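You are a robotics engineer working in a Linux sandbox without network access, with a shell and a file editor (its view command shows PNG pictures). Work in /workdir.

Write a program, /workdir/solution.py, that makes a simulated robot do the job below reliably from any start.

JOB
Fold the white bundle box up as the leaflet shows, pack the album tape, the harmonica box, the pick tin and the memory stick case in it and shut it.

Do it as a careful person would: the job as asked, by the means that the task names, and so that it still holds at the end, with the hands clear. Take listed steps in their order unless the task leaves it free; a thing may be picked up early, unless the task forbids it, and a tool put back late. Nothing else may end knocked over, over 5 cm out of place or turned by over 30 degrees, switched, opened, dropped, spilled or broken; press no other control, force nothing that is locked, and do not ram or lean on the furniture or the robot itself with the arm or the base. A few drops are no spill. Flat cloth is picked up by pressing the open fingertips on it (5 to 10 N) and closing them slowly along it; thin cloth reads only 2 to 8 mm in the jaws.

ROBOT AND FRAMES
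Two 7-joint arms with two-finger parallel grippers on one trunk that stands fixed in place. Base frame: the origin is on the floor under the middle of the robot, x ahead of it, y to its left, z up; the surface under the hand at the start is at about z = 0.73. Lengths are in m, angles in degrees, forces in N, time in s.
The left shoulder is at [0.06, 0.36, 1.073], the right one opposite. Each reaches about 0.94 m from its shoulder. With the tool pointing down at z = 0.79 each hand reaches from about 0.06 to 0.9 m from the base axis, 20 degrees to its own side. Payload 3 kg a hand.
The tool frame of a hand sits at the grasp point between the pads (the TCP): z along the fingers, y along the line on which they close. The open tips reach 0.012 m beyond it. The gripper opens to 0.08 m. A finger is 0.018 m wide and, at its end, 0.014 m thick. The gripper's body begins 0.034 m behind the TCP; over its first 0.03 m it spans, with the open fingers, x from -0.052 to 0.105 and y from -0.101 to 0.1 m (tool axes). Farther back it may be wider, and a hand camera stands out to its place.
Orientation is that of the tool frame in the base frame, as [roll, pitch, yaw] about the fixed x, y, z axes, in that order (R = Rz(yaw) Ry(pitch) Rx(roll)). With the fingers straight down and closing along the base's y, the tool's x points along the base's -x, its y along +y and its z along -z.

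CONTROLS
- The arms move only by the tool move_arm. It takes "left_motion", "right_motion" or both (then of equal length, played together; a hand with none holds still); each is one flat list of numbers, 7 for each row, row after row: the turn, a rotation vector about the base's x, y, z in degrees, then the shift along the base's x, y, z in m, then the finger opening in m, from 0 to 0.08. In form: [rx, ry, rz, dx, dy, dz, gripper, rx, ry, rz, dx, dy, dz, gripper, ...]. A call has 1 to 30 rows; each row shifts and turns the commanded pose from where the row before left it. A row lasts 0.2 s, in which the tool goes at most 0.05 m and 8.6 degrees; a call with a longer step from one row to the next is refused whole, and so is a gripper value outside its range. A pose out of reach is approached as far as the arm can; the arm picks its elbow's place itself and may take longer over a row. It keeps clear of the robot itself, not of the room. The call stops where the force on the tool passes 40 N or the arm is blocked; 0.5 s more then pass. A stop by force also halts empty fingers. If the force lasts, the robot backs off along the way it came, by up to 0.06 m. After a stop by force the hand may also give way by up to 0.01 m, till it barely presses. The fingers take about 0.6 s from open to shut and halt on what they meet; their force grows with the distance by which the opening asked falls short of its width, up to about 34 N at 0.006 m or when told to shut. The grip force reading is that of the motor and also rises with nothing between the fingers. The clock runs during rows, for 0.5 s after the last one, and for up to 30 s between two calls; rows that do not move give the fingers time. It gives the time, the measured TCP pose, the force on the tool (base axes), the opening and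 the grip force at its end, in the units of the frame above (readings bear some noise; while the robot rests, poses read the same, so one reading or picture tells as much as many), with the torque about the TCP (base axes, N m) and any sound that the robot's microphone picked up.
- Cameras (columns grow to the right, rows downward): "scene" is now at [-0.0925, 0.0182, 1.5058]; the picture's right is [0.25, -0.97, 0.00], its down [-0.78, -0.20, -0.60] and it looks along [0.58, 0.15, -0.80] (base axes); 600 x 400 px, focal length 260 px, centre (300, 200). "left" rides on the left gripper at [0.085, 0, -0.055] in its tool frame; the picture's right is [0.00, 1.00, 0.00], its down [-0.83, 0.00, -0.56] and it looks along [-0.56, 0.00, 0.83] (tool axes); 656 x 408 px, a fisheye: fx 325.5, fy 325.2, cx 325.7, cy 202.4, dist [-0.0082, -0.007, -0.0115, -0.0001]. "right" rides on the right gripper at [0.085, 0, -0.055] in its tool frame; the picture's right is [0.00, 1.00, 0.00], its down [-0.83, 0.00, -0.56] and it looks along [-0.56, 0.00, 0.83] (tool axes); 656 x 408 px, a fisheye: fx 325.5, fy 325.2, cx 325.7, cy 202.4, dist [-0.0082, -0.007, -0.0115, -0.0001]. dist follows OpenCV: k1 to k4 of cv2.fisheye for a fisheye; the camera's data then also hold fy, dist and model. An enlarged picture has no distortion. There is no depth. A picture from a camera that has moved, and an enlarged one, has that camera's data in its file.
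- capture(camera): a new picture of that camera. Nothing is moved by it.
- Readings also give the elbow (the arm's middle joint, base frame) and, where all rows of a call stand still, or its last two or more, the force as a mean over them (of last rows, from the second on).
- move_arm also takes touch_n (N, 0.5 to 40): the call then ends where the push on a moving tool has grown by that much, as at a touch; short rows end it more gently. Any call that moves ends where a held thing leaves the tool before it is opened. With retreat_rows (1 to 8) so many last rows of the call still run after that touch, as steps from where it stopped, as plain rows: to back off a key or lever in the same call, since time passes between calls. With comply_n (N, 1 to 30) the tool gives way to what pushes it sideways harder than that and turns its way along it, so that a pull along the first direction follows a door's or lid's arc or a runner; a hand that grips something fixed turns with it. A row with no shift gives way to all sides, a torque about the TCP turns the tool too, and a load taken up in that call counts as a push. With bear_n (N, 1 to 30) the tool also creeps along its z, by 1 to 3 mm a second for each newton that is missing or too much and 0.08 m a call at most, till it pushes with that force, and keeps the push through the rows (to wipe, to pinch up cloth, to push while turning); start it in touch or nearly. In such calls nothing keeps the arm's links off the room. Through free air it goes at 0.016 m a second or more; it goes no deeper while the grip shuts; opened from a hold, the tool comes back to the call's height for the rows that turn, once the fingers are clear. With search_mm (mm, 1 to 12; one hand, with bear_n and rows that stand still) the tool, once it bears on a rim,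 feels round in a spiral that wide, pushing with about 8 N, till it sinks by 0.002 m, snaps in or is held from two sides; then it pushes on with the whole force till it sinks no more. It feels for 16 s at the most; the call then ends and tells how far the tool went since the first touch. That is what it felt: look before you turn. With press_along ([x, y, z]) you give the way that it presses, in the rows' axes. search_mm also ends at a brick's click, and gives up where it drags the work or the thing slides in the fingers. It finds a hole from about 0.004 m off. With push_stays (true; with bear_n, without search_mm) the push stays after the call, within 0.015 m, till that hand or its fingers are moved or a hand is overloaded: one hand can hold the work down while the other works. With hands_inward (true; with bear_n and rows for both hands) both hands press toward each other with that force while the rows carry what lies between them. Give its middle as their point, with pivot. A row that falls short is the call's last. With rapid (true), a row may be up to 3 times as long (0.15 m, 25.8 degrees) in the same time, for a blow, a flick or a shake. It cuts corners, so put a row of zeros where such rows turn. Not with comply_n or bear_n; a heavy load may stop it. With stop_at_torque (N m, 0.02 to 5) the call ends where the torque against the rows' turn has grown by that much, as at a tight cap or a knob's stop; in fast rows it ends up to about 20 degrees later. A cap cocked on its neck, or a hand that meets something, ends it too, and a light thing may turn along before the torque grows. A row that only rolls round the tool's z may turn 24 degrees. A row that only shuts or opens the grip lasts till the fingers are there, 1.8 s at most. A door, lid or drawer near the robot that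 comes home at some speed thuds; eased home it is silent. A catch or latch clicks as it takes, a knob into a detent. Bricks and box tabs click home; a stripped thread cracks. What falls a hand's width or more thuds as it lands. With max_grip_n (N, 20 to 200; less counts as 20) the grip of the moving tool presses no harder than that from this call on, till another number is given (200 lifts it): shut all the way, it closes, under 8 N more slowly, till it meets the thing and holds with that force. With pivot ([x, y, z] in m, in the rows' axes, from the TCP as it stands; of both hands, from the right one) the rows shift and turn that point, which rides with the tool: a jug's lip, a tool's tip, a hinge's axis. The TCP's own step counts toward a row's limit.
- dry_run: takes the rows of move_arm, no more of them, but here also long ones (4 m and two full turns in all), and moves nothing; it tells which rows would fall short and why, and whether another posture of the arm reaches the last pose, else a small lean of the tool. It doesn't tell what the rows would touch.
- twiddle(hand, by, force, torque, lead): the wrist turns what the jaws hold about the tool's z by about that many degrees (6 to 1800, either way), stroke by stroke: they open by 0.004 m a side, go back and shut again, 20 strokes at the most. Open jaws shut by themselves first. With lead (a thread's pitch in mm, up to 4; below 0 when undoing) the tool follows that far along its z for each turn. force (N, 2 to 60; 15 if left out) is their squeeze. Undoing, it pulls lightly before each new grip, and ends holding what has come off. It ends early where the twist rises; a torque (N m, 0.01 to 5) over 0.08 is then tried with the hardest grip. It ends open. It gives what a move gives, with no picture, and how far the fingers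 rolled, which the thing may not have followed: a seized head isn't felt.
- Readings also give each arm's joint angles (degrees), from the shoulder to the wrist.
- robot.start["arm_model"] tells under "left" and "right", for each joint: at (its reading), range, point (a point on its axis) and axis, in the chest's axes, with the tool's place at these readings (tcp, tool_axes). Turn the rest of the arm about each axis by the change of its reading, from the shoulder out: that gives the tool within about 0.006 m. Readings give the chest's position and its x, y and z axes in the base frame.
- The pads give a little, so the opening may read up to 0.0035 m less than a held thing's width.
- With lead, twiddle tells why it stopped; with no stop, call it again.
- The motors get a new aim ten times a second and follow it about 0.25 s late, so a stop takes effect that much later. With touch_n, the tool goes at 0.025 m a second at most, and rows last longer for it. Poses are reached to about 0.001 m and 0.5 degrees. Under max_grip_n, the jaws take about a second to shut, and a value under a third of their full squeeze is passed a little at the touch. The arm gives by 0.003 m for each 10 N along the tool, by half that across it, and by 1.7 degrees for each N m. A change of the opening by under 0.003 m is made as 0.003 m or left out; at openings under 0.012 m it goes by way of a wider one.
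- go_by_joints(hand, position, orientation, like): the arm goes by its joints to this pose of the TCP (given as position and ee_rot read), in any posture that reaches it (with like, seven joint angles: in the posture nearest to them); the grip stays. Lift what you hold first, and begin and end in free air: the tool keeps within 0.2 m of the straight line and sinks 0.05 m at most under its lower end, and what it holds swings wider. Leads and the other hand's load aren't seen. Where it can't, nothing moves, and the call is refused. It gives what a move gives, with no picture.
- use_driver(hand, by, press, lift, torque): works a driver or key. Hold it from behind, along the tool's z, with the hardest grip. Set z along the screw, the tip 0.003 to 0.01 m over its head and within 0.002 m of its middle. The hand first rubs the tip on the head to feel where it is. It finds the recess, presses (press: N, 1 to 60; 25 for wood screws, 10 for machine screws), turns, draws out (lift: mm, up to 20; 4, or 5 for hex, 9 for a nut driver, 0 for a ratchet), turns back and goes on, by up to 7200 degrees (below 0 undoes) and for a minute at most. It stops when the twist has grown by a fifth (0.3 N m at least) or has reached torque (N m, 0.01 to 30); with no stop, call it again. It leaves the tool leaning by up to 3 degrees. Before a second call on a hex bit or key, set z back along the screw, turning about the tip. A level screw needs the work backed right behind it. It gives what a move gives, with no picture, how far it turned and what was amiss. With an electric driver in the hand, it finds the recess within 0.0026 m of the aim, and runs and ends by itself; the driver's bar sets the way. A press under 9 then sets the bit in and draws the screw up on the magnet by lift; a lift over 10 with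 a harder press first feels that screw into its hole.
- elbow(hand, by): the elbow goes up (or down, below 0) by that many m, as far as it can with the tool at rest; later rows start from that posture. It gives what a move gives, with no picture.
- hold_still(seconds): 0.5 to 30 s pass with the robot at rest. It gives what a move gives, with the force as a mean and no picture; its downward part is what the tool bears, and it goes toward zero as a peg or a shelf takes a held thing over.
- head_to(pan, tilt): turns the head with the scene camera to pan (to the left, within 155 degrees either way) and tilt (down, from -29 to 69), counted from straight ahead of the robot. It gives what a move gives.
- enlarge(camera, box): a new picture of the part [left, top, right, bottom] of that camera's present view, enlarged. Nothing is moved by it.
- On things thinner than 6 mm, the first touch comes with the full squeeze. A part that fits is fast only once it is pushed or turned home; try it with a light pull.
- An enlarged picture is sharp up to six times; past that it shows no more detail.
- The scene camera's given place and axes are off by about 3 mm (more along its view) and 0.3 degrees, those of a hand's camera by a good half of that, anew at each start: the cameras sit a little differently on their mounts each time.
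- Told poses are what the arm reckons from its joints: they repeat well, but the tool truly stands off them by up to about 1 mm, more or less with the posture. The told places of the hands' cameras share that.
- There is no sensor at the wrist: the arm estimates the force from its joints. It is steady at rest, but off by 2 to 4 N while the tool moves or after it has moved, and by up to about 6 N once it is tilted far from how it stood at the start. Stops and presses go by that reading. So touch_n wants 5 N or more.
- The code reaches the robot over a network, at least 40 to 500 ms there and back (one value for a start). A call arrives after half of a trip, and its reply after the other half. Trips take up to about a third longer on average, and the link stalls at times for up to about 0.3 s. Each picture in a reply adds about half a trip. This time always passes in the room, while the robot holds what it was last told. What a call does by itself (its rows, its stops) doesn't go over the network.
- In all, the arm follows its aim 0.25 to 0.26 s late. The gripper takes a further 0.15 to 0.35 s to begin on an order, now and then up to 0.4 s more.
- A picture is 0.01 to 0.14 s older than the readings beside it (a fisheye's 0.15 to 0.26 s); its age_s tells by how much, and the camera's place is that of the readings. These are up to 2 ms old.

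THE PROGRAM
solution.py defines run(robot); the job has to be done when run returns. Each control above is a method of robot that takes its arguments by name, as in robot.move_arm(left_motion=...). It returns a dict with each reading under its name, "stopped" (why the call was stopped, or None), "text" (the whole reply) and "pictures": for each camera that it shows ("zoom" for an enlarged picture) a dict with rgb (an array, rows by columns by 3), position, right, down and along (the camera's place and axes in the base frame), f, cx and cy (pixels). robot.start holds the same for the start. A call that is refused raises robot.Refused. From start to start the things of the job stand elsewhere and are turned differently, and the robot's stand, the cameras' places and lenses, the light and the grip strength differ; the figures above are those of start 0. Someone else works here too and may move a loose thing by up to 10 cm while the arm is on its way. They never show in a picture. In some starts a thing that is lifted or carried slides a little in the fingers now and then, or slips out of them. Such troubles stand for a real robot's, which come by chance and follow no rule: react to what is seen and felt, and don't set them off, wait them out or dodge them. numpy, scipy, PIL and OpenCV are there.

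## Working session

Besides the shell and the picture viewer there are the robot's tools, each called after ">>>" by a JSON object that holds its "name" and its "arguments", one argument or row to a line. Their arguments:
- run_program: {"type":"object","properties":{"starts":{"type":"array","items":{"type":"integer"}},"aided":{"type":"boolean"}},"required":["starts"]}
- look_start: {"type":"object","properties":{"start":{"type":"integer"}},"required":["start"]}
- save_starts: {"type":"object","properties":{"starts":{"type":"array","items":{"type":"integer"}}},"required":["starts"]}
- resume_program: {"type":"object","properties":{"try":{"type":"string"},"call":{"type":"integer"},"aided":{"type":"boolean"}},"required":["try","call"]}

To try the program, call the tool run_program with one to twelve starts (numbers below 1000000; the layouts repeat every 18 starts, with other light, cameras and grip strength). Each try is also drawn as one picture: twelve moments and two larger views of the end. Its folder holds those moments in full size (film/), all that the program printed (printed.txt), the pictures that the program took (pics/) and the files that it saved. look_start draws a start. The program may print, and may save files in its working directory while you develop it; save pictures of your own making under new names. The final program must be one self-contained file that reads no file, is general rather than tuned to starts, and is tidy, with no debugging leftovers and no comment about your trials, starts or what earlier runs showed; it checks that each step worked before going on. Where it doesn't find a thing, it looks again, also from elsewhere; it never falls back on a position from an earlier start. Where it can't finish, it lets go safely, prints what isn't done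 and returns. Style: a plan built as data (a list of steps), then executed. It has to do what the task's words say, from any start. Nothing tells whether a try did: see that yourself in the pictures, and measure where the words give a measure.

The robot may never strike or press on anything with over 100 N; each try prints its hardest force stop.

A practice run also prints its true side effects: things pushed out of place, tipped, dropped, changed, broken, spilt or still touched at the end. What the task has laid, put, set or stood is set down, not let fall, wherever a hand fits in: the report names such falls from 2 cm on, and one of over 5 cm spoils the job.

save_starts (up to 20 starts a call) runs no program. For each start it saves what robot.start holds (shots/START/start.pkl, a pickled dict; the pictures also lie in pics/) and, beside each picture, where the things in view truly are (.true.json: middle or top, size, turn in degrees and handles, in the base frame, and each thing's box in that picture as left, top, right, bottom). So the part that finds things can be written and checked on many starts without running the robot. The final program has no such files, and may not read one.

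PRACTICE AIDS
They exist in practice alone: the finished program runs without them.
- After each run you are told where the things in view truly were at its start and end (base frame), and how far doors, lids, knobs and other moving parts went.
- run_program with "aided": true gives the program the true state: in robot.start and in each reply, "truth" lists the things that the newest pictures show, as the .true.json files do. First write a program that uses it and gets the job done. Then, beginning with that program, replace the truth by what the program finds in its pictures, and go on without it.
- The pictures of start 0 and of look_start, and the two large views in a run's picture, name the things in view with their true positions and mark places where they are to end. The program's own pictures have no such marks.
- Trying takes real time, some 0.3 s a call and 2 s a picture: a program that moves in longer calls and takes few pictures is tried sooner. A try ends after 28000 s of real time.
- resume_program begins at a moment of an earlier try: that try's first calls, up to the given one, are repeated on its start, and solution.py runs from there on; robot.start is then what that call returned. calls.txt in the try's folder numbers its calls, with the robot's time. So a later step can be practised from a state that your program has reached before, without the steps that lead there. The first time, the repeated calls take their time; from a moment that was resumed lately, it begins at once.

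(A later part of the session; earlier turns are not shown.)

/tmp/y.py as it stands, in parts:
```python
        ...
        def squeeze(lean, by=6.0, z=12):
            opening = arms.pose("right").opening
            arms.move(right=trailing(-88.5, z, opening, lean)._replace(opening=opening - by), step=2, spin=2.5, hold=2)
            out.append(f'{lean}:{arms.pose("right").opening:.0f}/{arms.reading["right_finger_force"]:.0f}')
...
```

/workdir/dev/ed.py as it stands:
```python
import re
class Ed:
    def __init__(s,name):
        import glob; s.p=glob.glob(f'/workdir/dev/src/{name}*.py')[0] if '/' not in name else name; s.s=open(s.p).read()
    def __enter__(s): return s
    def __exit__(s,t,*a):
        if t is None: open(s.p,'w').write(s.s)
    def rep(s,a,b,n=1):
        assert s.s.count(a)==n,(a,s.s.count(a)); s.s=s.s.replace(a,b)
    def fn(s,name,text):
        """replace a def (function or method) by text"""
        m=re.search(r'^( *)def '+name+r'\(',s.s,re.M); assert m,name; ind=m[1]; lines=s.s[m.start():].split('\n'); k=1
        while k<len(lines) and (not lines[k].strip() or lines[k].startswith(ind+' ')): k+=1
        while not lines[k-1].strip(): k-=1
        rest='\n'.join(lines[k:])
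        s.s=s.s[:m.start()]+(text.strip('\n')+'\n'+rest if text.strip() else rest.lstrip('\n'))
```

```bash
cd /workdir/dev; sed -n 315,402p src/g_job.py; cat wrap.py; cat build.py
```

```text
        self.arms.move(flank(SIDES, FAR, 135, 110), low((-120, -120, 100), hand_rot(180), 60))
        self.keep_blank_square()
        self.arms.move(low((80, 140, 120), hand_rot(180), 60))
        self.arms.swing("left", low((40, 130, 120), OVER_BACK, 36), self.elbow_out(22))
        self.arms.swing("right", low((0, -80, 110), OVER_FRONT, 80), -5)
        self.look(CAMERAS)
        self.arms.move(right=[low((0, -50, z), OVER_FRONT, 80) for z in (90, 10)])
        self.arms.move(right=low((0, -50, -5), OVER_FRONT, 80), step=4)

    def fold_ear(self, side, end):
        hand, top = ("left", 168) if end == BACK else ("right", 164)
        name = f"{SIDE_NAME[side]} {'back' if end == BACK else 'front'} ear"
        self.arms.move(**{hand: [at_ear(side, end, 0, rise, 17) for rise in (60, 0)]})
        self.arms.move(**{hand: [at_ear(side, end, angle) for angle in (*range(0, 141, 20), top)]}, step=9, hold=5)
        self.arms.move(**{hand: [*(at_ear(side, end, angle) for angle in (140, 115, 90)),
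                                 at_ear(side, end, 80, 13, 6), at_ear(side, end, 80, 60, 12)]}, step=25)
        self.look([hand, "scene"], {name: 87, f"{SIDE_NAME[side]} side": 66 if end == BACK else 90})

    def hold_sides(self):
        """Lays the left gripper's body on the back ears, which holds both sides upright and the box down."""
        def prop(u, z):
            return low((u, -45, z), OVER_FRONT, 0, y=-FINGER)

        arms = self.arms
        arms.move([palm(20, 110, 5), palm(20, 72, 5)])
        arms.move([palm(20, 67, 5), palm(10, 62, 5), palm(0, 56, 5), palm(-1, 52, 5)], step=4)
        arms.move(right=[low((0, -50, 8), OVER_FRONT, 80), low((0, -45, 85), OVER_FRONT, 60),
                         prop(-138, 85), prop(-138, 38)])
        arms.move(right=prop(-108, 42), step=7)
        arms.move([palm(-1, 50, 2.5), palm(-1, 43, 0, 30)], [prop(-108, 42), prop(-120, 42)], step=3, spin=1.5)
        arms.move(right=[prop(-125, 90), low((0, -130, 110), OVER_FRONT, 36)])
        self.look(["right", "scene"], {"far side": 90, "near side": 90})
        require(self.shows({"far side": 83, "near side": 83}), "the sides are not upright")

    def raise_front(self):
        arms = self.arms
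        arms.move(right=[trailing(-205, 90, 80, 3), trailing(-203, 8, 80, 3)])
        arms.move(right=[trailing(v, z, 80, 3) for v, z in (
            (-200, -0.5), (-188, -0.5), (-186, 12), (-179.5, 24), (-170, 33))], step=3, hold=1)
        arms.move(right=[trailing(-186, 24, 80, 3), trailing(-200, 10, 80, 8), trailing(-200, 2.5, 80, 10)], step=6)
        arms.move(right=[trailing(*spot) for spot in (
            (-190, 3, 80, 12), (-186, 8, 80, 20), (-181, 18, 80, 25), (-172, 32, 80, 28), (-155, 48, 80, 28),
            (-130, 62, 70, 20), (-108, 68, 45, 10))], step=4, spin=4, hold=2)
        arms.move(right=[trailing(-150, 75, 45, 10), trailing(-170, 100, 30, 10), leading(-180, 100, 0, 10, FINGER)])
        self.look(["right", "scene"], {"front": 31, "top": 3, "inner": 14})

    def fold_front_over(self):
        """Pushes the front wall upright and its inner half down, till the tabs meet the floor."""
        arms = self.arms
        arms.move(right=leading(-180, 55, 0, 15, FINGER))
        arms.move(right=[leading(*spot, FINGER) for spot in (
            (-150, 60, 0, 18), (-122, 68, 0, 20), (-95, 75, 20, 20))], step=8)
        arms.move(right=[leading(*spot, FINGER) for spot in ((-78, 76, 30, 20), (-66, 73, 30, 20), (-55.5, 66, 30, 20))]
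                  + [leading(*spot) for spot in (
                      (-56, 55, 38, 15), (-46, 49, 46, 10), (-36, 42, 56, 5), (-39.7, 26.7, 52, 0), (-47.8, 17, 44, -2),
                      (-56, 10.5, 36, -4), (-64, 10, 27, -5))], step=4, spin=5, hold=2)
        require(arms.pose("right").opening < 32, "the inner wall is not down")

    def lock_tabs(self):
        """Squeezes the double wall. Rolling the hand lifts the tabs over the floor, and then into their slots."""
        def squeeze(lean, by=6.0, z=12):
            opening = arms.pose("right").opening
            arms.move(right=trailing(-88.5, z, opening, lean)._replace(opening=opening - by), step=2, spin=2.5, hold=2)

        arms, before = self.arms, self.arms.clicks
        for lean in (-3, 3, 9, 14, 7, 2, 0) * 7:
            squeeze(lean)
            if lean == 0 or arms.clicks > before:
                squeeze(0, -1.5, 10)
                squeeze(0, -1, -4 if arms.pose("right").opening < 13 else 8)
                if arms.clicks > before:
                    break
        require(arms.clicks > before, "the tabs do not click home")
        arms.move(right=[leading(-76, 12, 14, 0), leading(-68, 12, 30, 0), leading(-68, 90, 30, 0)], step=15)
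        arms.move([palm(-1, 58, 0, 30), palm(0, 170, 0, 30)])
        arms.move(low((60, 160, 150), OVER_BACK, 30), side_grip(130, 30))
        self.look(CAMERAS, {"front": 90, "top": 85, "inner": 95})

    def go_to_wings(self):
        self.arms.move(low((110, 180, 170), OVER_BACK, 30), side_grip(130, 30))
        self.slide_box("wings")

    # -------- flap and back wall

    def go_to_packing(self):
        self.arms.move(low((130, 260, 160), hand_rot(180), 30), side_grip(130, 30))
        self.look(CAMERAS)
        self.slide_box("pack")


# ======== development wrapper
import pickle, base64, traceback, io
np.set_printoptions(precision=1, suppress=True, linewidth=220)
TRUE = {'left side':'near side','right side':'far side','left front ear':'near front ear','right front ear':'far front ear','left back ear':'near back ear','right back ear':'far back ear','front wall':'front','wall top':'top','inner wall':'inner','back wall':'back','lid':'lid','left lid wing':'near wing','right lid wing':'far wing','lid flap':'flap'}
def short(n): return ''.join(w[0] for w in n.split()) if ' ' in n else n
LOGF = io.StringIO()
def log(*a): LOGF.write(' '.join(map(str, a)) + '\n')
class Spy:
    def __init__(s, robot, calls):
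        s.robot, s.start, s.Refused, s.calls, s.T, s.fresh, s.t = robot, robot.start, robot.Refused, calls, {}, set(), robot.start.get('t', 0); s.joints = []; s.job = None; s.note(robot.start)
    def note(s, r):
        for t in r.get('truth') or []:
            n = t['name'].replace('white bundle box ', ''); n = TRUE.get(n, n)
            if n in s.T and 'centre' in t and 'now' not in t and np.hypot(*np.subtract(t['centre'], s.T[n]['centre'])[:2]) > .012: log('   MOVED', s.calls, n, 1000 * np.subtract(t['centre'], s.T[n]['centre']), t['yaw'] - s.T[n]['yaw'])
            s.T[n] = t; s.fresh.add(n)
        s.t = r.get('t', s.t)
    def __getattr__(s, name):
        def call(**k):
            try: r = getattr(s.robot, name)(**k)
            except s.Refused as e: log('   REFUSED', name, e); raise
            s.calls += 1; s.note(r)
            if 'left_position' in r and name not in ('capture', 'enlarge'):
                s.joints.append((s.calls, {x: r[x] for x in r if x.startswith(('left_', 'right_'))}))
                if s.job:
                    a = s.job.arms; old = a.reading; a.reading = r
                    extra = ' | '.join(l[:260] for l in r['text'].split('\n') if not l.startswith(('t:', 'left_', 'right_', 'chest', 'head pan', 'left joints allow', 'right joints allow', 'stops so far')))
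                    log(f'   {s.calls} {name[:4]} t{s.t}', *[f'{h[0]} p{a.pose(h).point} f{a.force(h)} g{a.pose(h).opening:.1f}/{r[h+"_finger_force"]:.0f}' for h in HANDS], extra); a.reading = old
            return r
        return call
LOOKS = []
def compare(job, tag, names=()):
    spy = job.robot; b = spy.T.get('white bundle box'); out = ''
    if b:
        e = turn('z', -job.box['yaw']).apply([job.box['x'] - 1000 * b['centre'][0], job.box['y'] - 1000 * b['centre'][1], 0])
        out = f"err {e[0]:.1f} {e[1]:.1f} yaw {job.box['yaw']:.1f}/{b['yaw']:.0f}" + (f" tilt{b['tilt']}" if b['tilt'] else '') + ('' if 'white bundle box' in spy.fresh else '?')
    for n in TRUE.values():
        t = spy.T[n]['now'] if n in spy.T and n in spy.fresh else None
        if n in names: out += f" {short(n)}={job.box.get(n, 0):.0f}~{names[n]:.0f}/{'?' if t is None else round(t)}"
        elif t is not None and abs(t - job.box.get(n, 0)) > 4: out += f" ({short(n)} {job.box.get(n, 0):.0f}/{t:.0f})"
    log('  ', tag, spy.calls, out); return out
look0 = Job.look
def look(job, cameras, creases=(), *a, **k):
    spy = job.robot; spy.fresh = set(); guess = {**job.box, **job.arms.place._asdict(), **dict(creases)}; c0 = spy.calls
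    t0 = time.process_time()
    try: fit = look0(job, cameras, creases, *a, **k); doubt = fit.doubt
    finally: LOOKS.append(dict(step=job.stepno, calls=(c0 + 1, spy.calls), cameras=list(cameras), creases=list(dict(creases)), guess=guess, state=dict(job.box), truth={n: spy.T[n] for n in spy.T}, fresh=set(spy.fresh)))
    job.lastlook = compare(job, f'LOOK n{fit.agreeing}-{fit.conflicting} d{max(doubt["x"], doubt["y"]):.1f} {time.process_time() - t0:.0f}s', {n: doubt[n] for n in dict(creases)})
    if any(n in spy.fresh and abs(spy.T[n]['now'] - job.box[n]) > 9 and n not in ('top', 'inner') for n in dict(creases)): job.lastlook += ' OFF'
    if CHEAT and spy.T:
        b = spy.T['white bundle box']; st = dict(job.box); fixed = []
        if 'white bundle box' in spy.fresh and (np.hypot(st['x'] - 1000 * b['centre'][0], st['y'] - 1000 * b['centre'][1]) > 4 or abs(st['yaw'] - b['yaw']) > 1.5):
            st.update(x=1000 * b['centre'][0] + .7, y=1000 * b['centre'][1] - 1, yaw=b['yaw']); fixed.append('place')
        for n in TRUE.values():
            if n in spy.fresh and abs(spy.T[n]['now'] - st.get(n, 0)) > 5: st[n] = spy.T[n]['now']; fixed += [short(n)] * (n in dict(creases))
        job.adopt(st)
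        if fixed: job.lastlook += ' FIXED ' + ','.join(fixed)
    return fit
CHEAT = False
FITS = []
fit_good0 = fit_good
def fit_good(picture, state, good, guess, span, others=(), faces=None, stay=0.):
    others = list(others); t0 = time.process_time(); sc, f = fit_good0(picture, state, good, guess, span, others, faces, stay); t = SPY.T.get(good.name); out = ''
    if t:
        yaw = t['yaw'] + 90 * (good is CASE); e = turn('z', -yaw).apply([f.x - 1000 * t['centre'][0], f.y - 1000 * t['centre'][1], f.floor + f.height / 2 - 1000 * t['centre'][2] + 730])
        out = f'err {e} yaw {0 if good is TIN else (f.yaw - yaw + 90) % 180 - 90:.0f} tilt {t["tilt"]}'
    log(f'   FIT {SPY.calls} {good.name[:5]} {picture.camera} score {sc:.2f} w{f.width} fl{f.floor:.0f} jump {np.hypot(f.x - guess.x, f.y - guess.y):.0f} {out} {time.process_time() - t0:.1f}s')
    FITS.append(dict(call=SPY.calls, camera=picture.camera, data={k: v for k, v in picture.data.items() if k != 'rgb'}, white=picture.white, state=dict(state), good=good.name, guess=tuple(guess), span=span, others=[(g.name, tuple(x)) for g, x in others], faces=faces, stay=stay, truth=t))
    return sc, f
Job.look = look
near_end0 = near_end
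def near_end(picture, state, good, middle, heading):
    r = near_end0(picture, state, good, middle, heading); t = SPY.T.get(good.name)
    if t: log(f'   HELD slid {r - good.length / 2:.0f} true', turn('z', -heading).apply(1000 * np.array(t['centre']) - (0, 0, 730) - middle), t['tilt'])
    return r
STEPS = [step for stage in PLAN for step in stage.steps]
class Stop(BaseException): pass
print0 = print
def print(*a): print0(' !', *a); log(' !!', *a)
take_step0, perform0, run0 = take_step, perform, run
STATES = {}
def snap(job, k):
    st = {n: v for n, v in job.__dict__.items() if n not in ('robot', 'arms')}; st['stations'] = {n: tuple(v) for n, v in job.stations.items()}; st['goods'] = {g.name: tuple(v) for g, v in job.goods.items()}; st['grip'] = None
    st['arms'] = dict(place=tuple(job.arms.place), **{n: {h: (p.point, p.rot.as_quat(), p.opening) for h, p in getattr(job.arms, n).items()} for n in ('told', 'aims')})
    STATES.setdefault(k, (SPY.calls, pickle.dumps(st)))
def take_step(job, step):
    global FIRST
    k = [s is step for s in STEPS].index(True)
    if k < FIRST: return
    FIRST = 0; snap(job, k)
    if k > LAST: raise Stop()
    job.stepno, job.lastlook = k, ''; log(f'== {k} {step.what} (call {SPY.calls})')
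    try: take_step0(job, step)
    except Exception as e: log(" @", [f.name+":"+str(f.lineno) for f in traceback.extract_tb(e.__traceback__)][-6:-2], str(e)[:150]); print0(k, 'TROUBLE at call', SPY.calls); raise
    if 'FIXED' in job.lastlook or 'OFF' in job.lastlook and k < 35 or VERBOSE: print0(k, round(SPY.t), job.lastlook)
def perform(job, stage):
    if [s is stage.steps[-1] for s in STEPS].index(True) < FIRST: return True
    return perform0(job, stage)
init0 = Job.__init__
def init(job, spy):
    init0(job, spy); spy.job = job
    if RESUME:
        st = pickle.loads(base64.b64decode(RESUME[1])); arms = st.pop('arms'); job.__dict__.update(st)
        job.arms.place = Place(*arms['place'])
        for k in ('told', 'aims'): setattr(job.arms, k, {h: Pose(p, Rotation.from_quat(q), g) for h, (p, q, g) in arms[k].items()})
    job.stations = {n: Place(*v) for n, v in job.stations.items()}; job.goods = {g: Found(*job.goods[g.name]) for g in GOODS if g.name in job.goods}
Job.__init__ = init
VERBOSE = False
def run(robot):
    global SPY
    SPY = spy = Spy(robot, RESUME[0] if RESUME else 0)
    try: run0(spy)
    except Stop: pass
    except Exception as e: print0('CRASH', repr(e)); log(traceback.format_exc())
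    finally:
        if spy.T:
            spy.fresh = set()
            for c in CAMERAS: spy.capture(camera=c)
            print0('END', *[f'{short(n)}={spy.T[n]["now"]:.0f}' for n in TRUE.values() if n in spy.T])
        open('log.txt', 'w').write(LOGF.getvalue()); pickle.dump(dict(states=STATES, looks=LOOKS, joints=spy.joints, fits=FITS), open('dev.pkl', 'wb'))
#!/usr/bin/env python3
# build.py final | build.py [last] | build.py RUN_START first [last] [extra.py]
import sys,glob,pickle,base64
src=''.join(open(f).read() for f in sorted(glob.glob('/workdir/dev/src/*.py'))); a=sys.argv[1:]
extra=''.join(open(x).read() for x in a if x.endswith('.py')); a=[x for x in a if not x.endswith('.py')]
if a!=['final']:
    res,first,last=None,0,99
    if a and '_' in a[0]:
        r,s=a[0].split('_'); d=f'/workdir/runs/{r}_start{s}'; first=int(a[1]); last=int(a[2]) if len(a)>2 else 99
        c,st=pickle.load(open(d+'/dev.pkl','rb'))['states'][first]; res=(c,base64.b64encode(st).decode()); print('try',d.split('/')[-1],'call',c)
    elif a: last=int(a[0])
    src+=open('/workdir/dev/wrap.py').read()+f'\nRESUME={res!r}\nFIRST,LAST={first},{last}\n'+extra
compile(src,'solution.py','exec'); open('/workdir/solution.py','w').write(src)
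```

```bash
cd /workdir/dev; export OMP_NUM_THREADS=1; python3 - <<'E'
from ed import Ed
with Ed('g_') as e:
    e.rep("def squeeze(lean, by=6.0, z=12):","def squeeze(lean, by=10.0, z=12):")
    e.rep("for lean in (-3, 3, 9, 14, 7, 2, 0) * 7:","for lean in (-3, 5, 12, 20, 12, 5, 0) * 7:")
E
python3 build.py; ls /workdir/runs | tail -5
```

```text
110_start30
111_start19
112_start19
113_start20
114_start20
```

>>> {"name": "run_program", "arguments": {
  "starts": [40,43,37,21,24,27,29,31,32],
  "aided": true
}}

```text
start 40: the program ran to its end; ended at 687 s after 374 calls; force stops 0; side effects: none; picture: runs/115_start40/film.png
truly, at the start (base frame, m): white bundle box middle [0.462, 0.224, 0.731], turned 18.0 degrees; album tape middle [0.536, -0.065, 0.773], turned -78.0 degrees; white bundle box inside top [0.461, 0.226, 0.733], turned 18.0 degrees; harmonica box middle [0.448, -0.083, 0.751], turned -78.0 degrees; pick tin middle [0.354, -0.051, 0.748], turned -78.0 degrees; memory stick case middle [0.373, -0.144, 0.747], turned -78.0 degrees; bundle goods board middle [0.443, -0.084, 0.742], turned -78.0 degrees; white bundle box back wall middle [0.428, 0.331, 0.731], turned to -0.0 degrees (shut 90.0, open 0.0); white bundle box right side middle [0.588, 0.264, 0.731], turned to 0.0 degrees (shut 90.0, open 0.0); white bundle box right back ear middle [0.554, 0.37, 0.731], turned to 0.0 degrees (shut 90.0, open 0.0); white bundle box front wall middle [0.495, 0.117, 0.731], turned to -0.0 degrees (shut 90.0, open 0.0); white bundle box inner wall middle [0.513, 0.063, 0.731], turned to -0.0 degrees (shut 90.0, open 0.0); white bundle box left side middle [0.336, 0.184, 0.731], turned to 0.0 degrees (shut 90.0, open 0.0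); white bundle box left back ear middle [0.302, 0.291, 0.731], turned to 0.0 degrees (shut 90.0, open 0.0); box leaflet middle [0.741, 0.33, 0.863], turned -90.0 degrees; white bundle box lid middle [0.396, 0.433, 0.731], turned to 0.0 degrees (shut 90.0, open 0.0)
truly, at the end (base frame, m): white bundle box wall top middle [0.526, 0.074, 0.783], turned to 79.9 degrees (shut 90.0, open 0.0); white bundle box back wall middle [0.501, 0.244, 0.757], turned to 87.6 degrees (shut 90.0, open 0.0); white bundle box lid middle [0.513, 0.164, 0.781], turned to 93.7 degrees (shut 90.0, open 0.0); white bundle box front wall middle [0.526, 0.071, 0.757], turned to 89.5 degrees (shut 90.0, open 0.0); white bundle box inner wall middle [0.525, 0.078, 0.759], turned to 99.2 degrees (shut 90.0, open 0.0); white bundle box lid flap middle [0.525, 0.083, 0.757], turned to 86.1 degrees (shut 90.0, open 0.0); white bundle box left back ear middle [0.424, 0.228, 0.757], turned to 89.5 degrees (shut 90.0, open 0.0); white bundle box left front ear middle [0.449, 0.063, 0.757], turned to 89.6 degrees (shut 90.0, open 0.0); bundle goods board middle [0.443, -0.084, 0.742], turned -78.0 degrees; white bundle box left lid wing middle [0.413, 0.146, 0.761], turned to 93.5 degrees (shut 90.0, open 0.0); white bundle box left side middle [0.408, 0.141, 0.757], turned to 90.1 degrees (shut 90.0, open 0.0); white bundle box right side middle [0.619, 0.173, 0.757], turned to 89.5 degrees (shut 90.0, open 0.0); box leaflet middle [0.741, 0.33, 0.863], turned -90.0 degrees
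truly, parts that move: white bundle box back wall turns from 90 (shut) to 0 (open) degrees: -0 at the start, -0.1 to 90.5 on the way, 87.6 at the end; white bundle box right side turns from 90 (shut) to 0 (open) degrees: 0 at the start, 0 to 129.5 on the way, 89.5 at the end; white bundle box right back ear turns from 90 (shut) to 0 (open) degrees: 0 at the start, 0 to 159.8 on the way, 89.4 at the end; white bundle box front wall turns from 90 (shut) to 0 (open) degrees: -0 at the start, -0.1 to 91 on the way, 89.5 at the end; white bundle box inner wall turns from 90 (shut) to 0 (open) degrees: -0 at the start, -0 to 110.9 on the way, 99.2 at the end; white bundle box left side turns from 90 (shut) to 0 (open) degrees: 0 at the start, 0 to 143.8 on the way, 90.1 at the end; white bundle box left back ear turns from 90 (shut) to 0 (open) degrees: 0 at the start, -17.2 to 162.1 on the way, 89.5 at the end; white bundle box lid turns from 90 (shut) to 0 (open) degrees: 0 at the start, -0.7 to 93.7 on the way, 93.7 at the end
33 TROUBLE at call 308
 ! pack the memory stick case: stopped in row 10 (right hand): the force on the tool changed by as much as was asked; the commanded pose now lies on the row's line, as far along as the tool got
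 ! The box is folded, packed and shut.
END ns=90 fs=90 nfe=90 ffe=90 nbe=90 fbe=89 front=90 top=80 inner=99 back=88 lid=94 nw=94 fw=99 flap=86

start 43: the program ran to its end; ended at 758 s after 395 calls; force stops 0; side effects: none; picture: runs/115_start43/film.png
truly, at the start (base frame, m): white bundle box middle [0.458, 0.266, 0.731], turned -11.0 degrees; album tape middle [0.531, -0.107, 0.773], turned -95.0 degrees; white bundle box inside top [0.458, 0.268, 0.733], turned -11.0 degrees; harmonica box middle [0.441, -0.098, 0.751], turned -95.0 degrees; pick tin middle [0.361, -0.041, 0.748], turned -95.0 degrees; memory stick case middle [0.352, -0.135, 0.747], turned -95.0 degrees; bundle goods board middle [0.436, -0.098, 0.742], turned -95.0 degrees; white bundle box right side middle [0.587, 0.242, 0.731], turned to 0.0 degrees (shut 90.0, open 0.0); white bundle box back wall middle [0.479, 0.377, 0.731], turned to -0.0 degrees (shut 90.0, open 0.0); box leaflet middle [0.748, 0.263, 0.863], turned -91.0 degrees; white bundle box front wall middle [0.437, 0.156, 0.731], turned to -0.0 degrees (shut 90.0, open 0.0); white bundle box right back ear middle [0.608, 0.351, 0.731], turned to 0.0 degrees (shut 90.0, open 0.0); white bundle box inner wall middle [0.426, 0.1, 0.731], turned to -0.0 degrees (shut 90.0, open 0.0); white bundle box right front ear middle [0.566, 0.131, 0.731], turned to -0.0 degrees (shut 90.0, open 0.0); white bundle box wall top middle [0.431, 0.128, 0.731], turned to -0.0 degrees (shut 90.0, open 0.0); white bundle box left side middle [0.328, 0.291, 0.731], turned to 0.0 degrees (shut 90.0, open 0.0)
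truly, at the end (base frame, m): white bundle box middle [0.508, 0.136, 0.731], turned 5.0 degrees; white bundle box wall top middle [0.515, 0.053, 0.783], turned to 81.2 degrees (shut 90.0, open 0.0); white bundle box lid middle [0.507, 0.143, 0.78], turned to 93.7 degrees (shut 90.0, open 0.0); white bundle box back wall middle [0.499, 0.224, 0.757], turned to 87.9 degrees (shut 90.0, open 0.0); white bundle box front wall middle [0.516, 0.05, 0.757], turned to 89.5 degrees (shut 90.0, open 0.0); white bundle box inner wall middle [0.515, 0.057, 0.758], turned to 97.9 degrees (shut 90.0, open 0.0); white bundle box lid flap middle [0.515, 0.061, 0.757], turned to 86.2 degrees (shut 90.0, open 0.0); white bundle box left back ear middle [0.422, 0.212, 0.757], turned to 89.5 degrees (shut 90.0, open 0.0); white bundle box left front ear middle [0.438, 0.046, 0.757], turned to 89.6 degrees (shut 90.0, open 0.0); bundle goods board middle [0.436, -0.098, 0.742], turned -95.0 degrees; white bundle box left lid wing middle [0.407, 0.131, 0.76], turned to 92.9 degrees (shut 90.0, open 0.0); white bundle box right side middle [0.614, 0.146, 0.757], turned to 89.5 degrees (shut 90.0, open 0.0); white bundle box left side middle [0.401, 0.127, 0.757], turned to 90.0 degrees (shut 90.0, open 0.0); box leaflet middle [0.748, 0.263, 0.863], turned -91.0 degrees
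truly, parts that move: white bundle box right side turns from 90 (shut) to 0 (open) degrees: 0 at the start, 0 to 132.5 on the way, 89.5 at the end; white bundle box back wall turns from 90 (shut) to 0 (open) degrees: -0 at the start, -0.2 to 90.5 on the way, 87.9 at the end; white bundle box front wall turns from 90 (shut) to 0 (open) degrees: -0 at the start, -0.1 to 91 on the way, 89.5 at the end; white bundle box right back ear turns from 90 (shut) to 0 (open) degrees: 0 at the start, 0 to 161.4 on the way, 89.5 at the end; white bundle box inner wall turns from 90 (shut) to 0 (open) degrees: -0 at the start, -6.6 to 106.4 on the way, 97.9 at the end; white bundle box right front ear turns from 90 (shut) to 0 (open) degrees: -0 at the start, -0 to 172 on the way, 89.6 at the end; white bundle box wall top turns from 90 (shut) to 0 (open) degrees: -0 at the start, -2.2 to 97.7 on the way, 81.2 at the end; white bundle box left side turns from 90 (shut) to 0 (open) degrees: 0 at the start, 0 to 142.3 on the way, 90 at the end
 ! raise the far side: the card has sprung back
 ! raise the far side: the card has sprung back
 ! raise the far side: the card has sprung back
7 TROUBLE at call 93
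 ! raise the sides: could not raise the far side
 ! The box is folded, packed and shut.
END ns=90 fs=90 nfe=90 ffe=90 nbe=90 fbe=90 front=90 top=81 inner=98 back=88 lid=94 nw=93 fw=100 flap=86

start 37: the program ran to its end; ended at 760 s after 366 calls; force stops 0; side effects: none; picture: runs/115_start37/film.png
truly, at the start (base frame, m): white bundle box middle [0.453, 0.217, 0.731], turned 16.0 degrees; album tape middle [0.547, -0.146, 0.773], turned -92.0 degrees; white bundle box inside top [0.453, 0.219, 0.733], turned 16.0 degrees; harmonica box middle [0.457, -0.143, 0.751], turned -92.0 degrees; pick tin middle [0.374, -0.091, 0.748], turned -92.0 degrees; memory stick case middle [0.371, -0.186, 0.747], turned -92.0 degrees; white bundle box right side middle [0.58, 0.254, 0.731], turned to 0.0 degrees (shut 90.0, open 0.0); bundle goods board middle [0.452, -0.143, 0.742], turned -92.0 degrees; white bundle box front wall middle [0.485, 0.109, 0.731], turned to -0.0 degrees (shut 90.0, open 0.0); white bundle box back wall middle [0.422, 0.325, 0.731], turned to -0.0 degrees (shut 90.0, open 0.0); white bundle box right front ear middle [0.612, 0.146, 0.731], turned to -0.0 degrees (shut 90.0, open 0.0); white bundle box right back ear middle [0.549, 0.361, 0.731], turned to 0.0 degrees (shut 90.0, open 0.0); box leaflet middle [0.773, 0.246, 0.863], turned -92.0 degrees; white bundle box wall top middle [0.493, 0.082, 0.731], turned to -0.0 degrees (shut 90.0, open 0.0); white bundle box inner wall middle [0.501, 0.054, 0.731], turned to -0.0 degrees (shut 90.0, open 0.0); white bundle box left side middle [0.327, 0.18, 0.731], turned to 0.0 degrees (shut 90.0, open 0.0)
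truly, at the end (base frame, m): white bundle box middle [0.512, 0.078, 0.731], turned 5.0 degrees; album tape middle [0.48, 0.054, 0.741], turned -175.0 degrees; white bundle box inside top [0.512, 0.08, 0.733], turned 5.0 degrees; harmonica box middle [0.477, 0.131, 0.745], turned -175.0 degrees; pick tin middle [0.371, -0.089, 0.748], turned -93.0 degrees; memory stick case middle [0.371, -0.186, 0.747], turned -92.0 degrees; white bundle box lid flap middle [0.488, 0.348, 0.861], turned to 57.4 degrees (shut 90.0, open 0.0); white bundle box right lid wing middle [0.594, 0.28, 0.815], turned to 98.5 degrees (shut 90.0, open 0.0); white bundle box left front ear middle [0.443, -0.012, 0.757], turned to 89.6 degrees (shut 90.0, open 0.0); white bundle box lid middle [0.494, 0.279, 0.797], turned to 6.1 degrees (shut 90.0, open 0.0); bundle goods board middle [0.452, -0.143, 0.742], turned -92.0 degrees; white bundle box wall top middle [0.519, -0.005, 0.783], turned to 80.1 degrees (shut 90.0, open 0.0); white bundle box left side middle [0.406, 0.069, 0.757], turned to 90.0 degrees (shut 90.0, open 0.0); white bundle box front wall middle [0.52, -0.009, 0.757], turned to 89.5 degrees (shut 90.0, open 0.0); white bundle box left lid wing middle [0.395, 0.263, 0.815], turned to 96.0 degrees (shut 90.0, open 0.0); white bundle box inner wall middle [0.519, -0.001, 0.759], turned to 98.9 degrees (shut 90.0, open 0.0)
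truly, parts that move: white bundle box right side turns from 90 (shut) to 0 (open) degrees: 0 at the start, 0 to 137.1 on the way, 91.1 at the end; white bundle box front wall turns from 90 (shut) to 0 (open) degrees: -0 at the start, -0.1 to 91 on the way, 89.5 at the end; white bundle box back wall turns from 90 (shut) to 0 (open) degrees: -0 at the start, -0.1 to 33.7 on the way, 25.7 at the end; white bundle box right front ear turns from 90 (shut) to 0 (open) degrees: -0 at the start, -3.7 to 171.9 on the way, 89.6 at the end; white bundle box right back ear turns from 90 (shut) to 0 (open) degrees: 0 at the start, -3.8 to 164 on the way, 86.5 at the end; white bundle box wall top turns from 90 (shut) to 0 (open) degrees: -0 at the start, -0 to 97.8 on the way, 80.1 at the end; white bundle box inner wall turns from 90 (shut) to 0 (open) degrees: -0 at the start, -0 to 111 on the way, 98.9 at the end; white bundle box left side turns from 90 (shut) to 0 (open) degrees: 0 at the start, -0.1 to 143.2 on the way, 90 at the end
32 TROUBLE at call 294
 ! pack the pick tin: stopped in row 10 (right hand): the force on the tool changed by as much as was asked; the commanded pose now lies on the row's line, as far along as the tool got
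32 TROUBLE at call 316
 ! pack the pick tin: stopped in row 10 (right hand): the force on the tool changed by as much as was asked; the commanded pose now lies on the row's line, as far along as the tool got
32 TROUBLE at call 338
 ! pack the pick tin: stopped in row 11 (right hand): the force on the tool changed by as much as was asked; the commanded pose now lies on the row's line, as far along as the tool got
32 TROUBLE at call 360
 ! pack the pick tin: stopped in row 10 (right hand): the force on the tool changed by as much as was asked; the commanded pose now lies on the row's line, as far along as the tool got
 ! Not done: pack the pick tin; pack the memory stick case; shut the lid
END ns=90 fs=91 nfe=90 ffe=90 nbe=85 fbe=86 front=90 top=80 inner=99 back=26 lid=6 nw=96 fw=98 flap=57

start 21: the program ran to its end; ended at 693 s after 376 calls; force stops 1, the hardest at 40 N; side effects: none; picture: runs/115_start21/film.png
truly, at the start (base frame, m): white bundle box middle [0.45, 0.168, 0.731], turned 13.0 degrees; album tape middle [0.596, -0.163, 0.773], turned -84.0 degrees; white bundle box inside top [0.449, 0.169, 0.733], turned 13.0 degrees; harmonica box middle [0.507, -0.172, 0.751], turned -84.0 degrees; pick tin middle [0.417, -0.131, 0.748], turned -84.0 degrees; memory stick case middle [0.427, -0.226, 0.747], turned -84.0 degrees; white bundle box right side middle [0.579, 0.197, 0.731], turned to 0.0 degrees (shut 90.0, open 0.0); white bundle box front wall middle [0.474, 0.058, 0.731], turned to -0.0 degrees (shut 90.0, open 0.0); white bundle box back wall middle [0.425, 0.277, 0.731], turned to -0.0 degrees (shut 90.0, open 0.0); white bundle box right front ear middle [0.603, 0.087, 0.731], turned to -0.0 degrees (shut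 90.0, open 0.0); white bundle box right back ear middle [0.554, 0.306, 0.731], turned to 0.0 degrees (shut 90.0, open 0.0); white bundle box wall top middle [0.481, 0.03, 0.731], turned to -0.0 degrees (shut 90.0, open 0.0); white bundle box inner wall middle [0.487, 0.002, 0.731], turned to -0.0 degrees (shut 90.0, open 0.0); white bundle box left side middle [0.321, 0.139, 0.731], turned to 0.0 degrees (shut 90.0, open 0.0); bundle goods board middle [0.502, -0.173, 0.742], turned -84.0 degrees; white bundle box left front ear middle [0.346, 0.029, 0.731], turned to -0.0 degrees (shut 90.0, open 0.0)
truly, at the end (base frame, m): white bundle box wall top middle [0.537, -0.013, 0.783], turned to 80.4 degrees (shut 90.0, open 0.0); white bundle box lid middle [0.523, 0.076, 0.781], turned to 93.7 degrees (shut 90.0, open 0.0); white bundle box back wall middle [0.511, 0.156, 0.757], turned to 87.6 degrees (shut 90.0, open 0.0); white bundle box front wall middle [0.537, -0.016, 0.757], turned to 89.5 degrees (shut 90.0, open 0.0); white bundle box inner wall middle [0.536, -0.009, 0.759], turned to 98.6 degrees (shut 90.0, open 0.0); white bundle box lid flap middle [0.536, -0.005, 0.758], turned to 86.1 degrees (shut 90.0, open 0.0); white bundle box left back ear middle [0.435, 0.14, 0.757], turned to 89.5 degrees (shut 90.0, open 0.0); bundle goods board middle [0.502, -0.173, 0.742], turned -84.0 degrees; white bundle box left front ear middle [0.461, -0.024, 0.757], turned to 89.6 degrees (shut 90.0, open 0.0); white bundle box left lid wing middle [0.423, 0.059, 0.761], turned to 90.9 degrees (shut 90.0, open 0.0); white bundle box left side middle [0.419, 0.054, 0.757], turned to 90.0 degrees (shut 90.0, open 0.0); white bundle box right side middle [0.63,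 0.085, 0.757], turned to 89.5 degrees (shut 90.0, open 0.0); box leaflet middle [0.81, 0.226, 0.863], turned -79.0 degrees
truly, parts that move: white bundle box right side turns from 90 (shut) to 0 (open) degrees: 0 at the start, 0 to 138 on the way, 89.5 at the end; white bundle box front wall turns from 90 (shut) to 0 (open) degrees: -0 at the start, -0.1 to 91 on the way, 89.5 at the end; white bundle box back wall turns from 90 (shut) to 0 (open) degrees: -0 at the start, -0.1 to 90.5 on the way, 87.6 at the end; white bundle box right front ear turns from 90 (shut) to 0 (open) degrees: -0 at the start, -5.1 to 171.1 on the way, 89.6 at the end; white bundle box right back ear turns from 90 (shut) to 0 (open) degrees: 0 at the start, -5.2 to 164.7 on the way, 89.5 at the end; white bundle box wall top turns from 90 (shut) to 0 (open) degrees: -0 at the start, -0 to 97.8 on the way, 80.4 at the end; white bundle box inner wall turns from 90 (shut) to 0 (open) degrees: -0 at the start, -0 to 110.3 on the way, 98.6 at the end; white bundle box left side turns from 90 (shut) to 0 (open) degrees: 0 at the start, 0 to 142.7 on the way, 90 at the end
32 TROUBLE at call 285
 ! pack the pick tin: stopped in row 10 (right hand): the force on the tool changed by as much as was asked; the commanded pose now lies on the row's line, as far along as the tool got
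32 TROUBLE at call 307
 ! pack the pick tin: stopped in row 11 (right hand): the force on the tool changed by as much as was asked; the commanded pose now lies on the row's line, as far along as the tool got
 ! The box is folded, packed and shut.
END ns=90 fs=90 nfe=90 ffe=90 nbe=90 fbe=90 front=90 top=80 inner=99 back=88 lid=94 nw=91 fw=97 flap=86

start 24: the program ran to its end; ended at 653 s after 357 calls; force stops 0; side effects: none; picture: runs/115_start24/film.png
truly, at the start (base frame, m): white bundle box middle [0.495, 0.185, 0.731], turned 13.0 degrees; album tape middle [0.592, -0.144, 0.773], turned -86.0 degrees; white bundle box inside top [0.495, 0.187, 0.733], turned 13.0 degrees; harmonica box middle [0.502, -0.151, 0.751], turned -86.0 degrees; pick tin middle [0.413, -0.107, 0.748], turned -86.0 degrees; memory stick case middle [0.42, -0.202, 0.747], turned -86.0 degrees; box leaflet middle [0.824, 0.193, 0.863], turned -86.0 degrees; white bundle box right side middle [0.624, 0.214, 0.731], turned to 0.0 degrees (shut 90.0, open 0.0); white bundle box right front ear middle [0.649, 0.104, 0.731], turned to -0.0 degrees (shut 90.0, open 0.0); white bundle box front wall middle [0.52, 0.076, 0.731], turned to -0.0 degrees (shut 90.0, open 0.0); white bundle box right back ear middle [0.6, 0.323, 0.731], turned to 0.0 degrees (shut 90.0, open 0.0); white bundle box wall top middle [0.526, 0.048, 0.731], turned to -0.0 degrees (shut 90.0, open 0.0); bundle goods board middle [0.497, -0.151, 0.742], turned -86.0 degrees; white bundle box back wall middle [0.471, 0.295, 0.731], turned to -0.0 degrees (shut 90.0, open 0.0); white bundle box inner wall middle [0.532, 0.02, 0.731], turned to -0.0 degrees (shut 90.0, open 0.0); white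 bundle box left side middle [0.366, 0.157, 0.731], turned to 0.0 degrees (shut 90.0, open 0.0)
truly, at the end (base frame, m): white bundle box middle [0.51, 0.082, 0.731], turned 6.0 degrees; album tape middle [0.479, 0.058, 0.741], turned -174.0 degrees; white bundle box inside top [0.51, 0.084, 0.733], turned 6.0 degrees; harmonica box middle [0.468, 0.132, 0.745], turned -174.0 degrees; pick tin middle [0.415, -0.109, 0.748], turned -85.0 degrees; memory stick case middle [0.42, -0.202, 0.747], turned -86.0 degrees; white bundle box lid flap middle [0.483, 0.359, 0.851], turned to 57.3 degrees (shut 90.0, open 0.0); white bundle box right lid wing middle [0.589, 0.289, 0.81], turned to 98.3 degrees (shut 90.0, open 0.0); white bundle box left front ear middle [0.441, -0.009, 0.757], turned to 89.6 degrees (shut 90.0, open 0.0); white bundle box wall top middle [0.518, -0.001, 0.783], turned to 80.2 degrees (shut 90.0, open 0.0); white bundle box lid middle [0.49, 0.286, 0.791], turned to 4.0 degrees (shut 90.0, open 0.0); bundle goods board middle [0.497, -0.151, 0.742], turned -86.0 degrees; white bundle box front wall middle [0.518, -0.004, 0.757], turned to 89.5 degrees (shut 90.0, open 0.0); white bundle box inner wall middle [0.518, 0.003, 0.759], turned to 98.9 degrees (shut 90.0, open 0.0); white bundle box left side middle [0.403, 0.072, 0.757], turned to 89.3 degrees (shut 90.0, open 0.0); white bundle box left lid wing middle [0.39, 0.27, 0.81], turned to 93.5 degrees (shut 90.0, open 0.0)
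truly, parts that move: white bundle box right side turns from 90 (shut) to 0 (open) degrees: 0 at the start, 0 to 137.8 on the way, 91.3 at the end; white bundle box right front ear turns from 90 (shut) to 0 (open) degrees: -0 at the start, -4.7 to 172 on the way, 89.6 at the end; white bundle box front wall turns from 90 (shut) to 0 (open) degrees: -0 at the start, -0.1 to 91 on the way, 89.5 at the end; white bundle box right back ear turns from 90 (shut) to 0 (open) degrees: 0 at the start, -4.8 to 163.9 on the way, 86.8 at the end; white bundle box wall top turns from 90 (shut) to 0 (open) degrees: -0 at the start, -0 to 97.9 on the way, 80.2 at the end; white bundle box back wall turns from 90 (shut) to 0 (open) degrees: -0 at the start, -0.3 to 33.9 on the way, 24.3 at the end; white bundle box inner wall turns from 90 (shut) to 0 (open) degrees: -0 at the start, -0 to 110 on the way, 98.9 at the end; white bundle box left side turns from 90 (shut) to 0 (open) degrees: 0 at the start, 0 to 142.3 on the way, 89.3 at the end
32 TROUBLE at call 285
 ! pack the pick tin: stopped in row 11 (right hand): the force on the tool changed by as much as was asked; the commanded pose now lies on the row's line, as far along as the tool got
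32 TROUBLE at call 307
 ! pack the pick tin: stopped in row 10 (right hand): the force on the tool changed by as much as was asked; the commanded pose now lies on the row's line, as far along as the tool got
32 TROUBLE at call 329
 ! pack the pick tin: stopped in row 10 (right hand): the force on the tool changed by as much as was asked; the commanded pose now lies on the row's line, as far along as the tool got
32 TROUBLE at call 351
 ! pack the pick tin: stopped in row 10 (right hand): the force on the tool changed by as much as was asked; the commanded pose now lies on the row's line, as far along as the tool got
 ! Not done: pack the pick tin; pack the memory stick case; shut the lid
END ns=89 fs=91 nfe=90 ffe=90 nbe=84 fbe=87 front=90 top=80 inner=99 back=24 lid=4 nw=94 fw=98 flap=57

start 27: the program ran to its end; ended at 744 s after 372 calls; force stops 0; side effects: none; picture: runs/115_start27/film.png
truly, at the start (base frame, m): white bundle box middle [0.535, 0.239, 0.731], turned 20.0 degrees; album tape middle [0.633, -0.107, 0.773], turned -95.0 degrees; white bundle box inside top [0.534, 0.241, 0.733], turned 20.0 degrees; harmonica box middle [0.543, -0.099, 0.751], turned -95.0 degrees; pick tin middle [0.463, -0.041, 0.748], turned -95.0 degrees; memory stick case middle [0.454, -0.136, 0.747], turned -95.0 degrees; white bundle box back wall middle [0.497, 0.345, 0.731], turned to -0.0 degrees (shut 90.0, open 0.0); white bundle box left back ear middle [0.372, 0.3, 0.731], turned to 0.0 degrees (shut 90.0, open 0.0); white bundle box left side middle [0.41, 0.194, 0.731], turned to 0.0 degrees (shut 90.0, open 0.0); white bundle box lid middle [0.46, 0.446, 0.731], turned to -0.0 degrees (shut 90.0, open 0.0); white bundle box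 left lid wing middle [0.345, 0.407, 0.731], turned to 0.0 degrees (shut 90.0, open 0.0); white bundle box front wall middle [0.573, 0.134, 0.731], turned to -0.0 degrees (shut 90.0, open 0.0); white bundle box right back ear middle [0.621, 0.389, 0.731], turned to 0.0 degrees (shut 90.0, open 0.0); white bundle box right side middle [0.659, 0.284, 0.731], turned to 0.0 degrees (shut 90.0, open 0.0); white bundle box left front ear middle [0.448, 0.089, 0.731], turned to -0.0 degrees (shut 90.0, open 0.0); bundle goods board middle [0.538, -0.098, 0.742], turned -95.0 degrees
truly, at the end (base frame, m): white bundle box middle [0.522, 0.127, 0.731], turned 10.0 degrees; white bundle box wall top middle [0.537, 0.045, 0.783], turned to 88.0 degrees (shut 90.0, open 0.0); white bundle box lid middle [0.52, 0.134, 0.782], turned to 92.9 degrees (shut 90.0, open 0.0); white bundle box back wall middle [0.506, 0.213, 0.757], turned to 87.6 degrees (shut 90.0, open 0.0); bundle goods board middle [0.537, -0.098, 0.742], turned -95.0 degrees; white bundle box front wall middle [0.537, 0.042, 0.757], turned to 89.4 degrees (shut 90.0, open 0.0); white bundle box inner wall middle [0.536, 0.049, 0.758], turned to 91.1 degrees (shut 90.0, open 0.0); white bundle box lid flap middle [0.535, 0.053, 0.76], turned to 86.8 degrees (shut 90.0, open 0.0); white bundle box left back ear middle [0.43, 0.195, 0.757], turned to 89.5 degrees (shut 90.0, open 0.0); white bundle box left front ear middle [0.461, 0.031, 0.757], turned to 89.6 degrees (shut 90.0, open 0.0); white bundle box left lid wing middle [0.421, 0.113, 0.762], turned to 91.6 degrees (shut 90.0, open 0.0); white bundle box left side middle [0.417, 0.108, 0.757], turned to 90.1 degrees (shut 90.0, open 0.0); white bundle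 box right side middle [0.627, 0.146, 0.757], turned to 89.3 degrees (shut 90.0, open 0.0); box leaflet middle [0.854, 0.328, 0.863], turned -86.0 degrees
truly, parts that move: white bundle box back wall turns from 90 (shut) to 0 (open) degrees: -0 at the start, -0.1 to 90.5 on the way, 87.6 at the end; white bundle box left back ear turns from 90 (shut) to 0 (open) degrees: 0 at the start, -13.8 to 160.9 on the way, 89.5 at the end; white bundle box left side turns from 90 (shut) to 0 (open) degrees: 0 at the start, -0.1 to 142.5 on the way, 90.1 at the end; white bundle box lid turns from 90 (shut) to 0 (open) degrees: -0 at the start, -0.7 to 92.9 on the way, 92.9 at the end; white bundle box left lid wing turns from 90 (shut) to 0 (open) degrees: 0 at the start, -0.2 to 157.7 on the way, 91.6 at the end; white bundle box front wall turns from 90 (shut) to 0 (open) degrees: -0 at the start, -0.1 to 91.1 on the way, 89.4 at the end; white bundle box right back ear turns from 90 (shut) to 0 (open) degrees: 0 at the start, -4.5 to 163.6 on the way, 89.4 at the end; white bundle box right side turns from 90 (shut) to 0 (open) degrees: 0 at the start, 0 to 137.5 on the way, 89.3 at the end
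33 TROUBLE at call 334
 ! pack the memory stick case: stopped in row 10 (right hand): the force on the tool changed by as much as was asked; the commanded pose now lies on the row's line, as far along as the tool got
 ! The box is folded, packed and shut.
END ns=90 fs=89 nfe=90 ffe=90 nbe=90 fbe=89 front=89 top=88 inner=91 back=88 lid=93 nw=92 fw=98 flap=87

start 29: the program ran to its end; ended at 844 s after 432 calls; force stops 0; side effects: none; picture: runs/115_start29/film.png
truly, at the start (base frame, m): white bundle box middle [0.545, 0.122, 0.731], turned 13.0 degrees; album tape middle [0.62, -0.234, 0.773], turned -105.0 degrees; white bundle box inside top [0.544, 0.124, 0.733], turned 13.0 degrees; harmonica box middle [0.533, -0.21, 0.751], turned -105.0 degrees; pick tin middle [0.464, -0.14, 0.748], turned -105.0 degrees; memory stick case middle [0.439, -0.231, 0.747], turned -105.0 degrees; bundle goods board middle [0.528, -0.209, 0.742], turned -105.0 degrees; white bundle box back wall middle [0.519, 0.231, 0.731], turned to -0.0 degrees (shut 90.0, open 0.0); white bundle box right back ear middle [0.648, 0.261, 0.731], turned to 0.0 degrees (shut 90.0, open 0.0); white bundle box right side middle [0.673, 0.152, 0.731], turned to 0.0 degrees (shut 90.0, open 0.0); box leaflet middle [0.853, 0.146, 0.863], turned -91.0 degrees; white bundle box lid middle [0.495, 0.336, 0.731], turned to 0.0 degrees (shut 90.0, open 0.0); white bundle box right lid wing middle [0.613, 0.367, 0.731], turned to 0.0 degrees (shut 90.0, open 0.0); white bundle box front wall middle [0.57, 0.013, 0.731], turned to -0.0 degrees (shut 90.0, open 0.0); white bundle box right front ear middle [0.699, 0.043, 0.731], turned to -0.0 degrees (shut 90.0, open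 0.0); white bundle box left back ear middle [0.391, 0.201, 0.731], turned to 0.0 degrees (shut 90.0, open 0.0)
truly, at the end (base frame, m): white bundle box wall top middle [0.539, -0.033, 0.783], turned to 86.9 degrees (shut 90.0, open 0.0); white bundle box lid middle [0.524, 0.056, 0.78], turned to 93.9 degrees (shut 90.0, open 0.0); white bundle box back wall middle [0.511, 0.136, 0.757], turned to 87.7 degrees (shut 90.0, open 0.0); white bundle box front wall middle [0.539, -0.037, 0.757], turned to 89.4 degrees (shut 90.0, open 0.0); white bundle box inner wall middle [0.538, -0.03, 0.758], turned to 92.3 degrees (shut 90.0, open 0.0); white bundle box lid flap middle [0.537, -0.025, 0.757], turned to 85.9 degrees (shut 90.0, open 0.0); bundle goods board middle [0.528, -0.209, 0.742], turned -105.0 degrees; white bundle box left front ear middle [0.462, -0.046, 0.757], turned to 89.6 degrees (shut 90.0, open 0.0); white bundle box left lid wing middle [0.424, 0.037, 0.76], turned to 90.9 degrees (shut 90.0, open 0.0); white bundle box right side middle [0.631, 0.066, 0.757], turned to 89.5 degrees (shut 90.0, open 0.0); white bundle box left side middle [0.42, 0.032, 0.757], turned to 90.0 degrees (shut 90.0, open 0.0); box leaflet middle [0.853, 0.146, 0.863], turned -91.0 degrees
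truly, parts that move: white bundle box back wall turns from 90 (shut) to 0 (open) degrees: -0 at the start, -0.2 to 90.5 on the way, 87.7 at the end; white bundle box right back ear turns from 90 (shut) to 0 (open) degrees: 0 at the start, -5.6 to 162.5 on the way, 89.7 at the end; white bundle box right side turns from 90 (shut) to 0 (open) degrees: 0 at the start, 0 to 138.3 on the way, 89.5 at the end; white bundle box lid turns from 90 (shut) to 0 (open) degrees: 0 at the start, -0.7 to 93.9 on the way, 93.9 at the end; white bundle box right lid wing turns from 90 (shut) to 0 (open) degrees: 0 at the start, 0 to 167.4 on the way, 98.1 at the end; white bundle box front wall turns from 90 (shut) to 0 (open) degrees: -0 at the start, -0.1 to 91 on the way, 89.4 at the end; white bundle box right front ear turns from 90 (shut) to 0 (open) degrees: -0 at the start, -5.5 to 170 on the way, 89.6 at the end; white bundle box left back ear turns from 90 (shut) to 0 (open) degrees: 0 at the start, -14.3 to 161.1 on the way, 89.5 at the end
 ! start the near side's crease: the card has sprung back
32 TROUBLE at call 306
 ! pack the pick tin: stopped in row 10 (right hand): the force on the tool changed by as much as was asked; the commanded pose now lies on the row's line, as far along as the tool got
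32 TROUBLE at call 328
 ! pack the pick tin: stopped in row 10 (right hand): the force on the tool changed by as much as was asked; the commanded pose now lies on the row's line, as far along as the tool got
32 TROUBLE at call 350
 ! pack the pick tin: stopped in row 11 (right hand): the force on the tool changed by as much as was asked; the commanded pose now lies on the row's line, as far along as the tool got
33 TROUBLE at call 394
 ! pack the memory stick case: stopped in row 11 (right hand): the force on the tool changed by as much as was asked; the commanded pose now lies on the row's line, as far along as the tool got
 ! The box is folded, packed and shut.
END ns=90 fs=90 nfe=90 ffe=90 nbe=90 fbe=90 front=89 top=87 inner=92 back=88 lid=94 nw=91 fw=98 flap=86

start 31: the program ran to its end; ended at 646 s after 362 calls; force stops 0; side effects: none; picture: runs/115_start31/film.png
truly, at the start (base frame, m): white bundle box middle [0.508, 0.153, 0.731], turned 32.0 degrees; album tape middle [0.606, -0.227, 0.773], turned -92.0 degrees; white bundle box inside top [0.507, 0.154, 0.733], turned 32.0 degrees; harmonica box middle [0.516, -0.224, 0.751], turned -92.0 degrees; pick tin middle [0.432, -0.172, 0.748], turned -92.0 degrees; memory stick case middle [0.43, -0.267, 0.747], turned -92.0 degrees; bundle goods board middle [0.511, -0.224, 0.742], turned -92.0 degrees; white bundle box right side middle [0.621, 0.222, 0.731], turned to 0.0 degrees (shut 90.0, open 0.0); box leaflet middle [0.804, 0.138, 0.863], turned -90.0 degrees; white bundle box right back ear middle [0.562, 0.317, 0.731], turned to 0.0 degrees (shut 90.0, open 0.0); white bundle box right front ear middle [0.68, 0.127, 0.731], turned to -0.0 degrees (shut 90.0, open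 0.0); white bundle box back wall middle [0.449, 0.249, 0.731], turned to -0.0 degrees (shut 90.0, open 0.0); white bundle box left front ear middle [0.455, -0.012, 0.731], turned to -0.0 degrees (shut 90.0, open 0.0); white bundle box front wall middle [0.567, 0.057, 0.731], turned to -0.0 degrees (shut 90.0, open 0.0); white bundle box wall top middle [0.582, 0.033, 0.731], turned to -0.0 degrees (shut 90.0, open 0.0); white bundle box right lid wing middle [0.495, 0.406, 0.731], turned to 0.0 degrees (shut 90.0, open 0.0)
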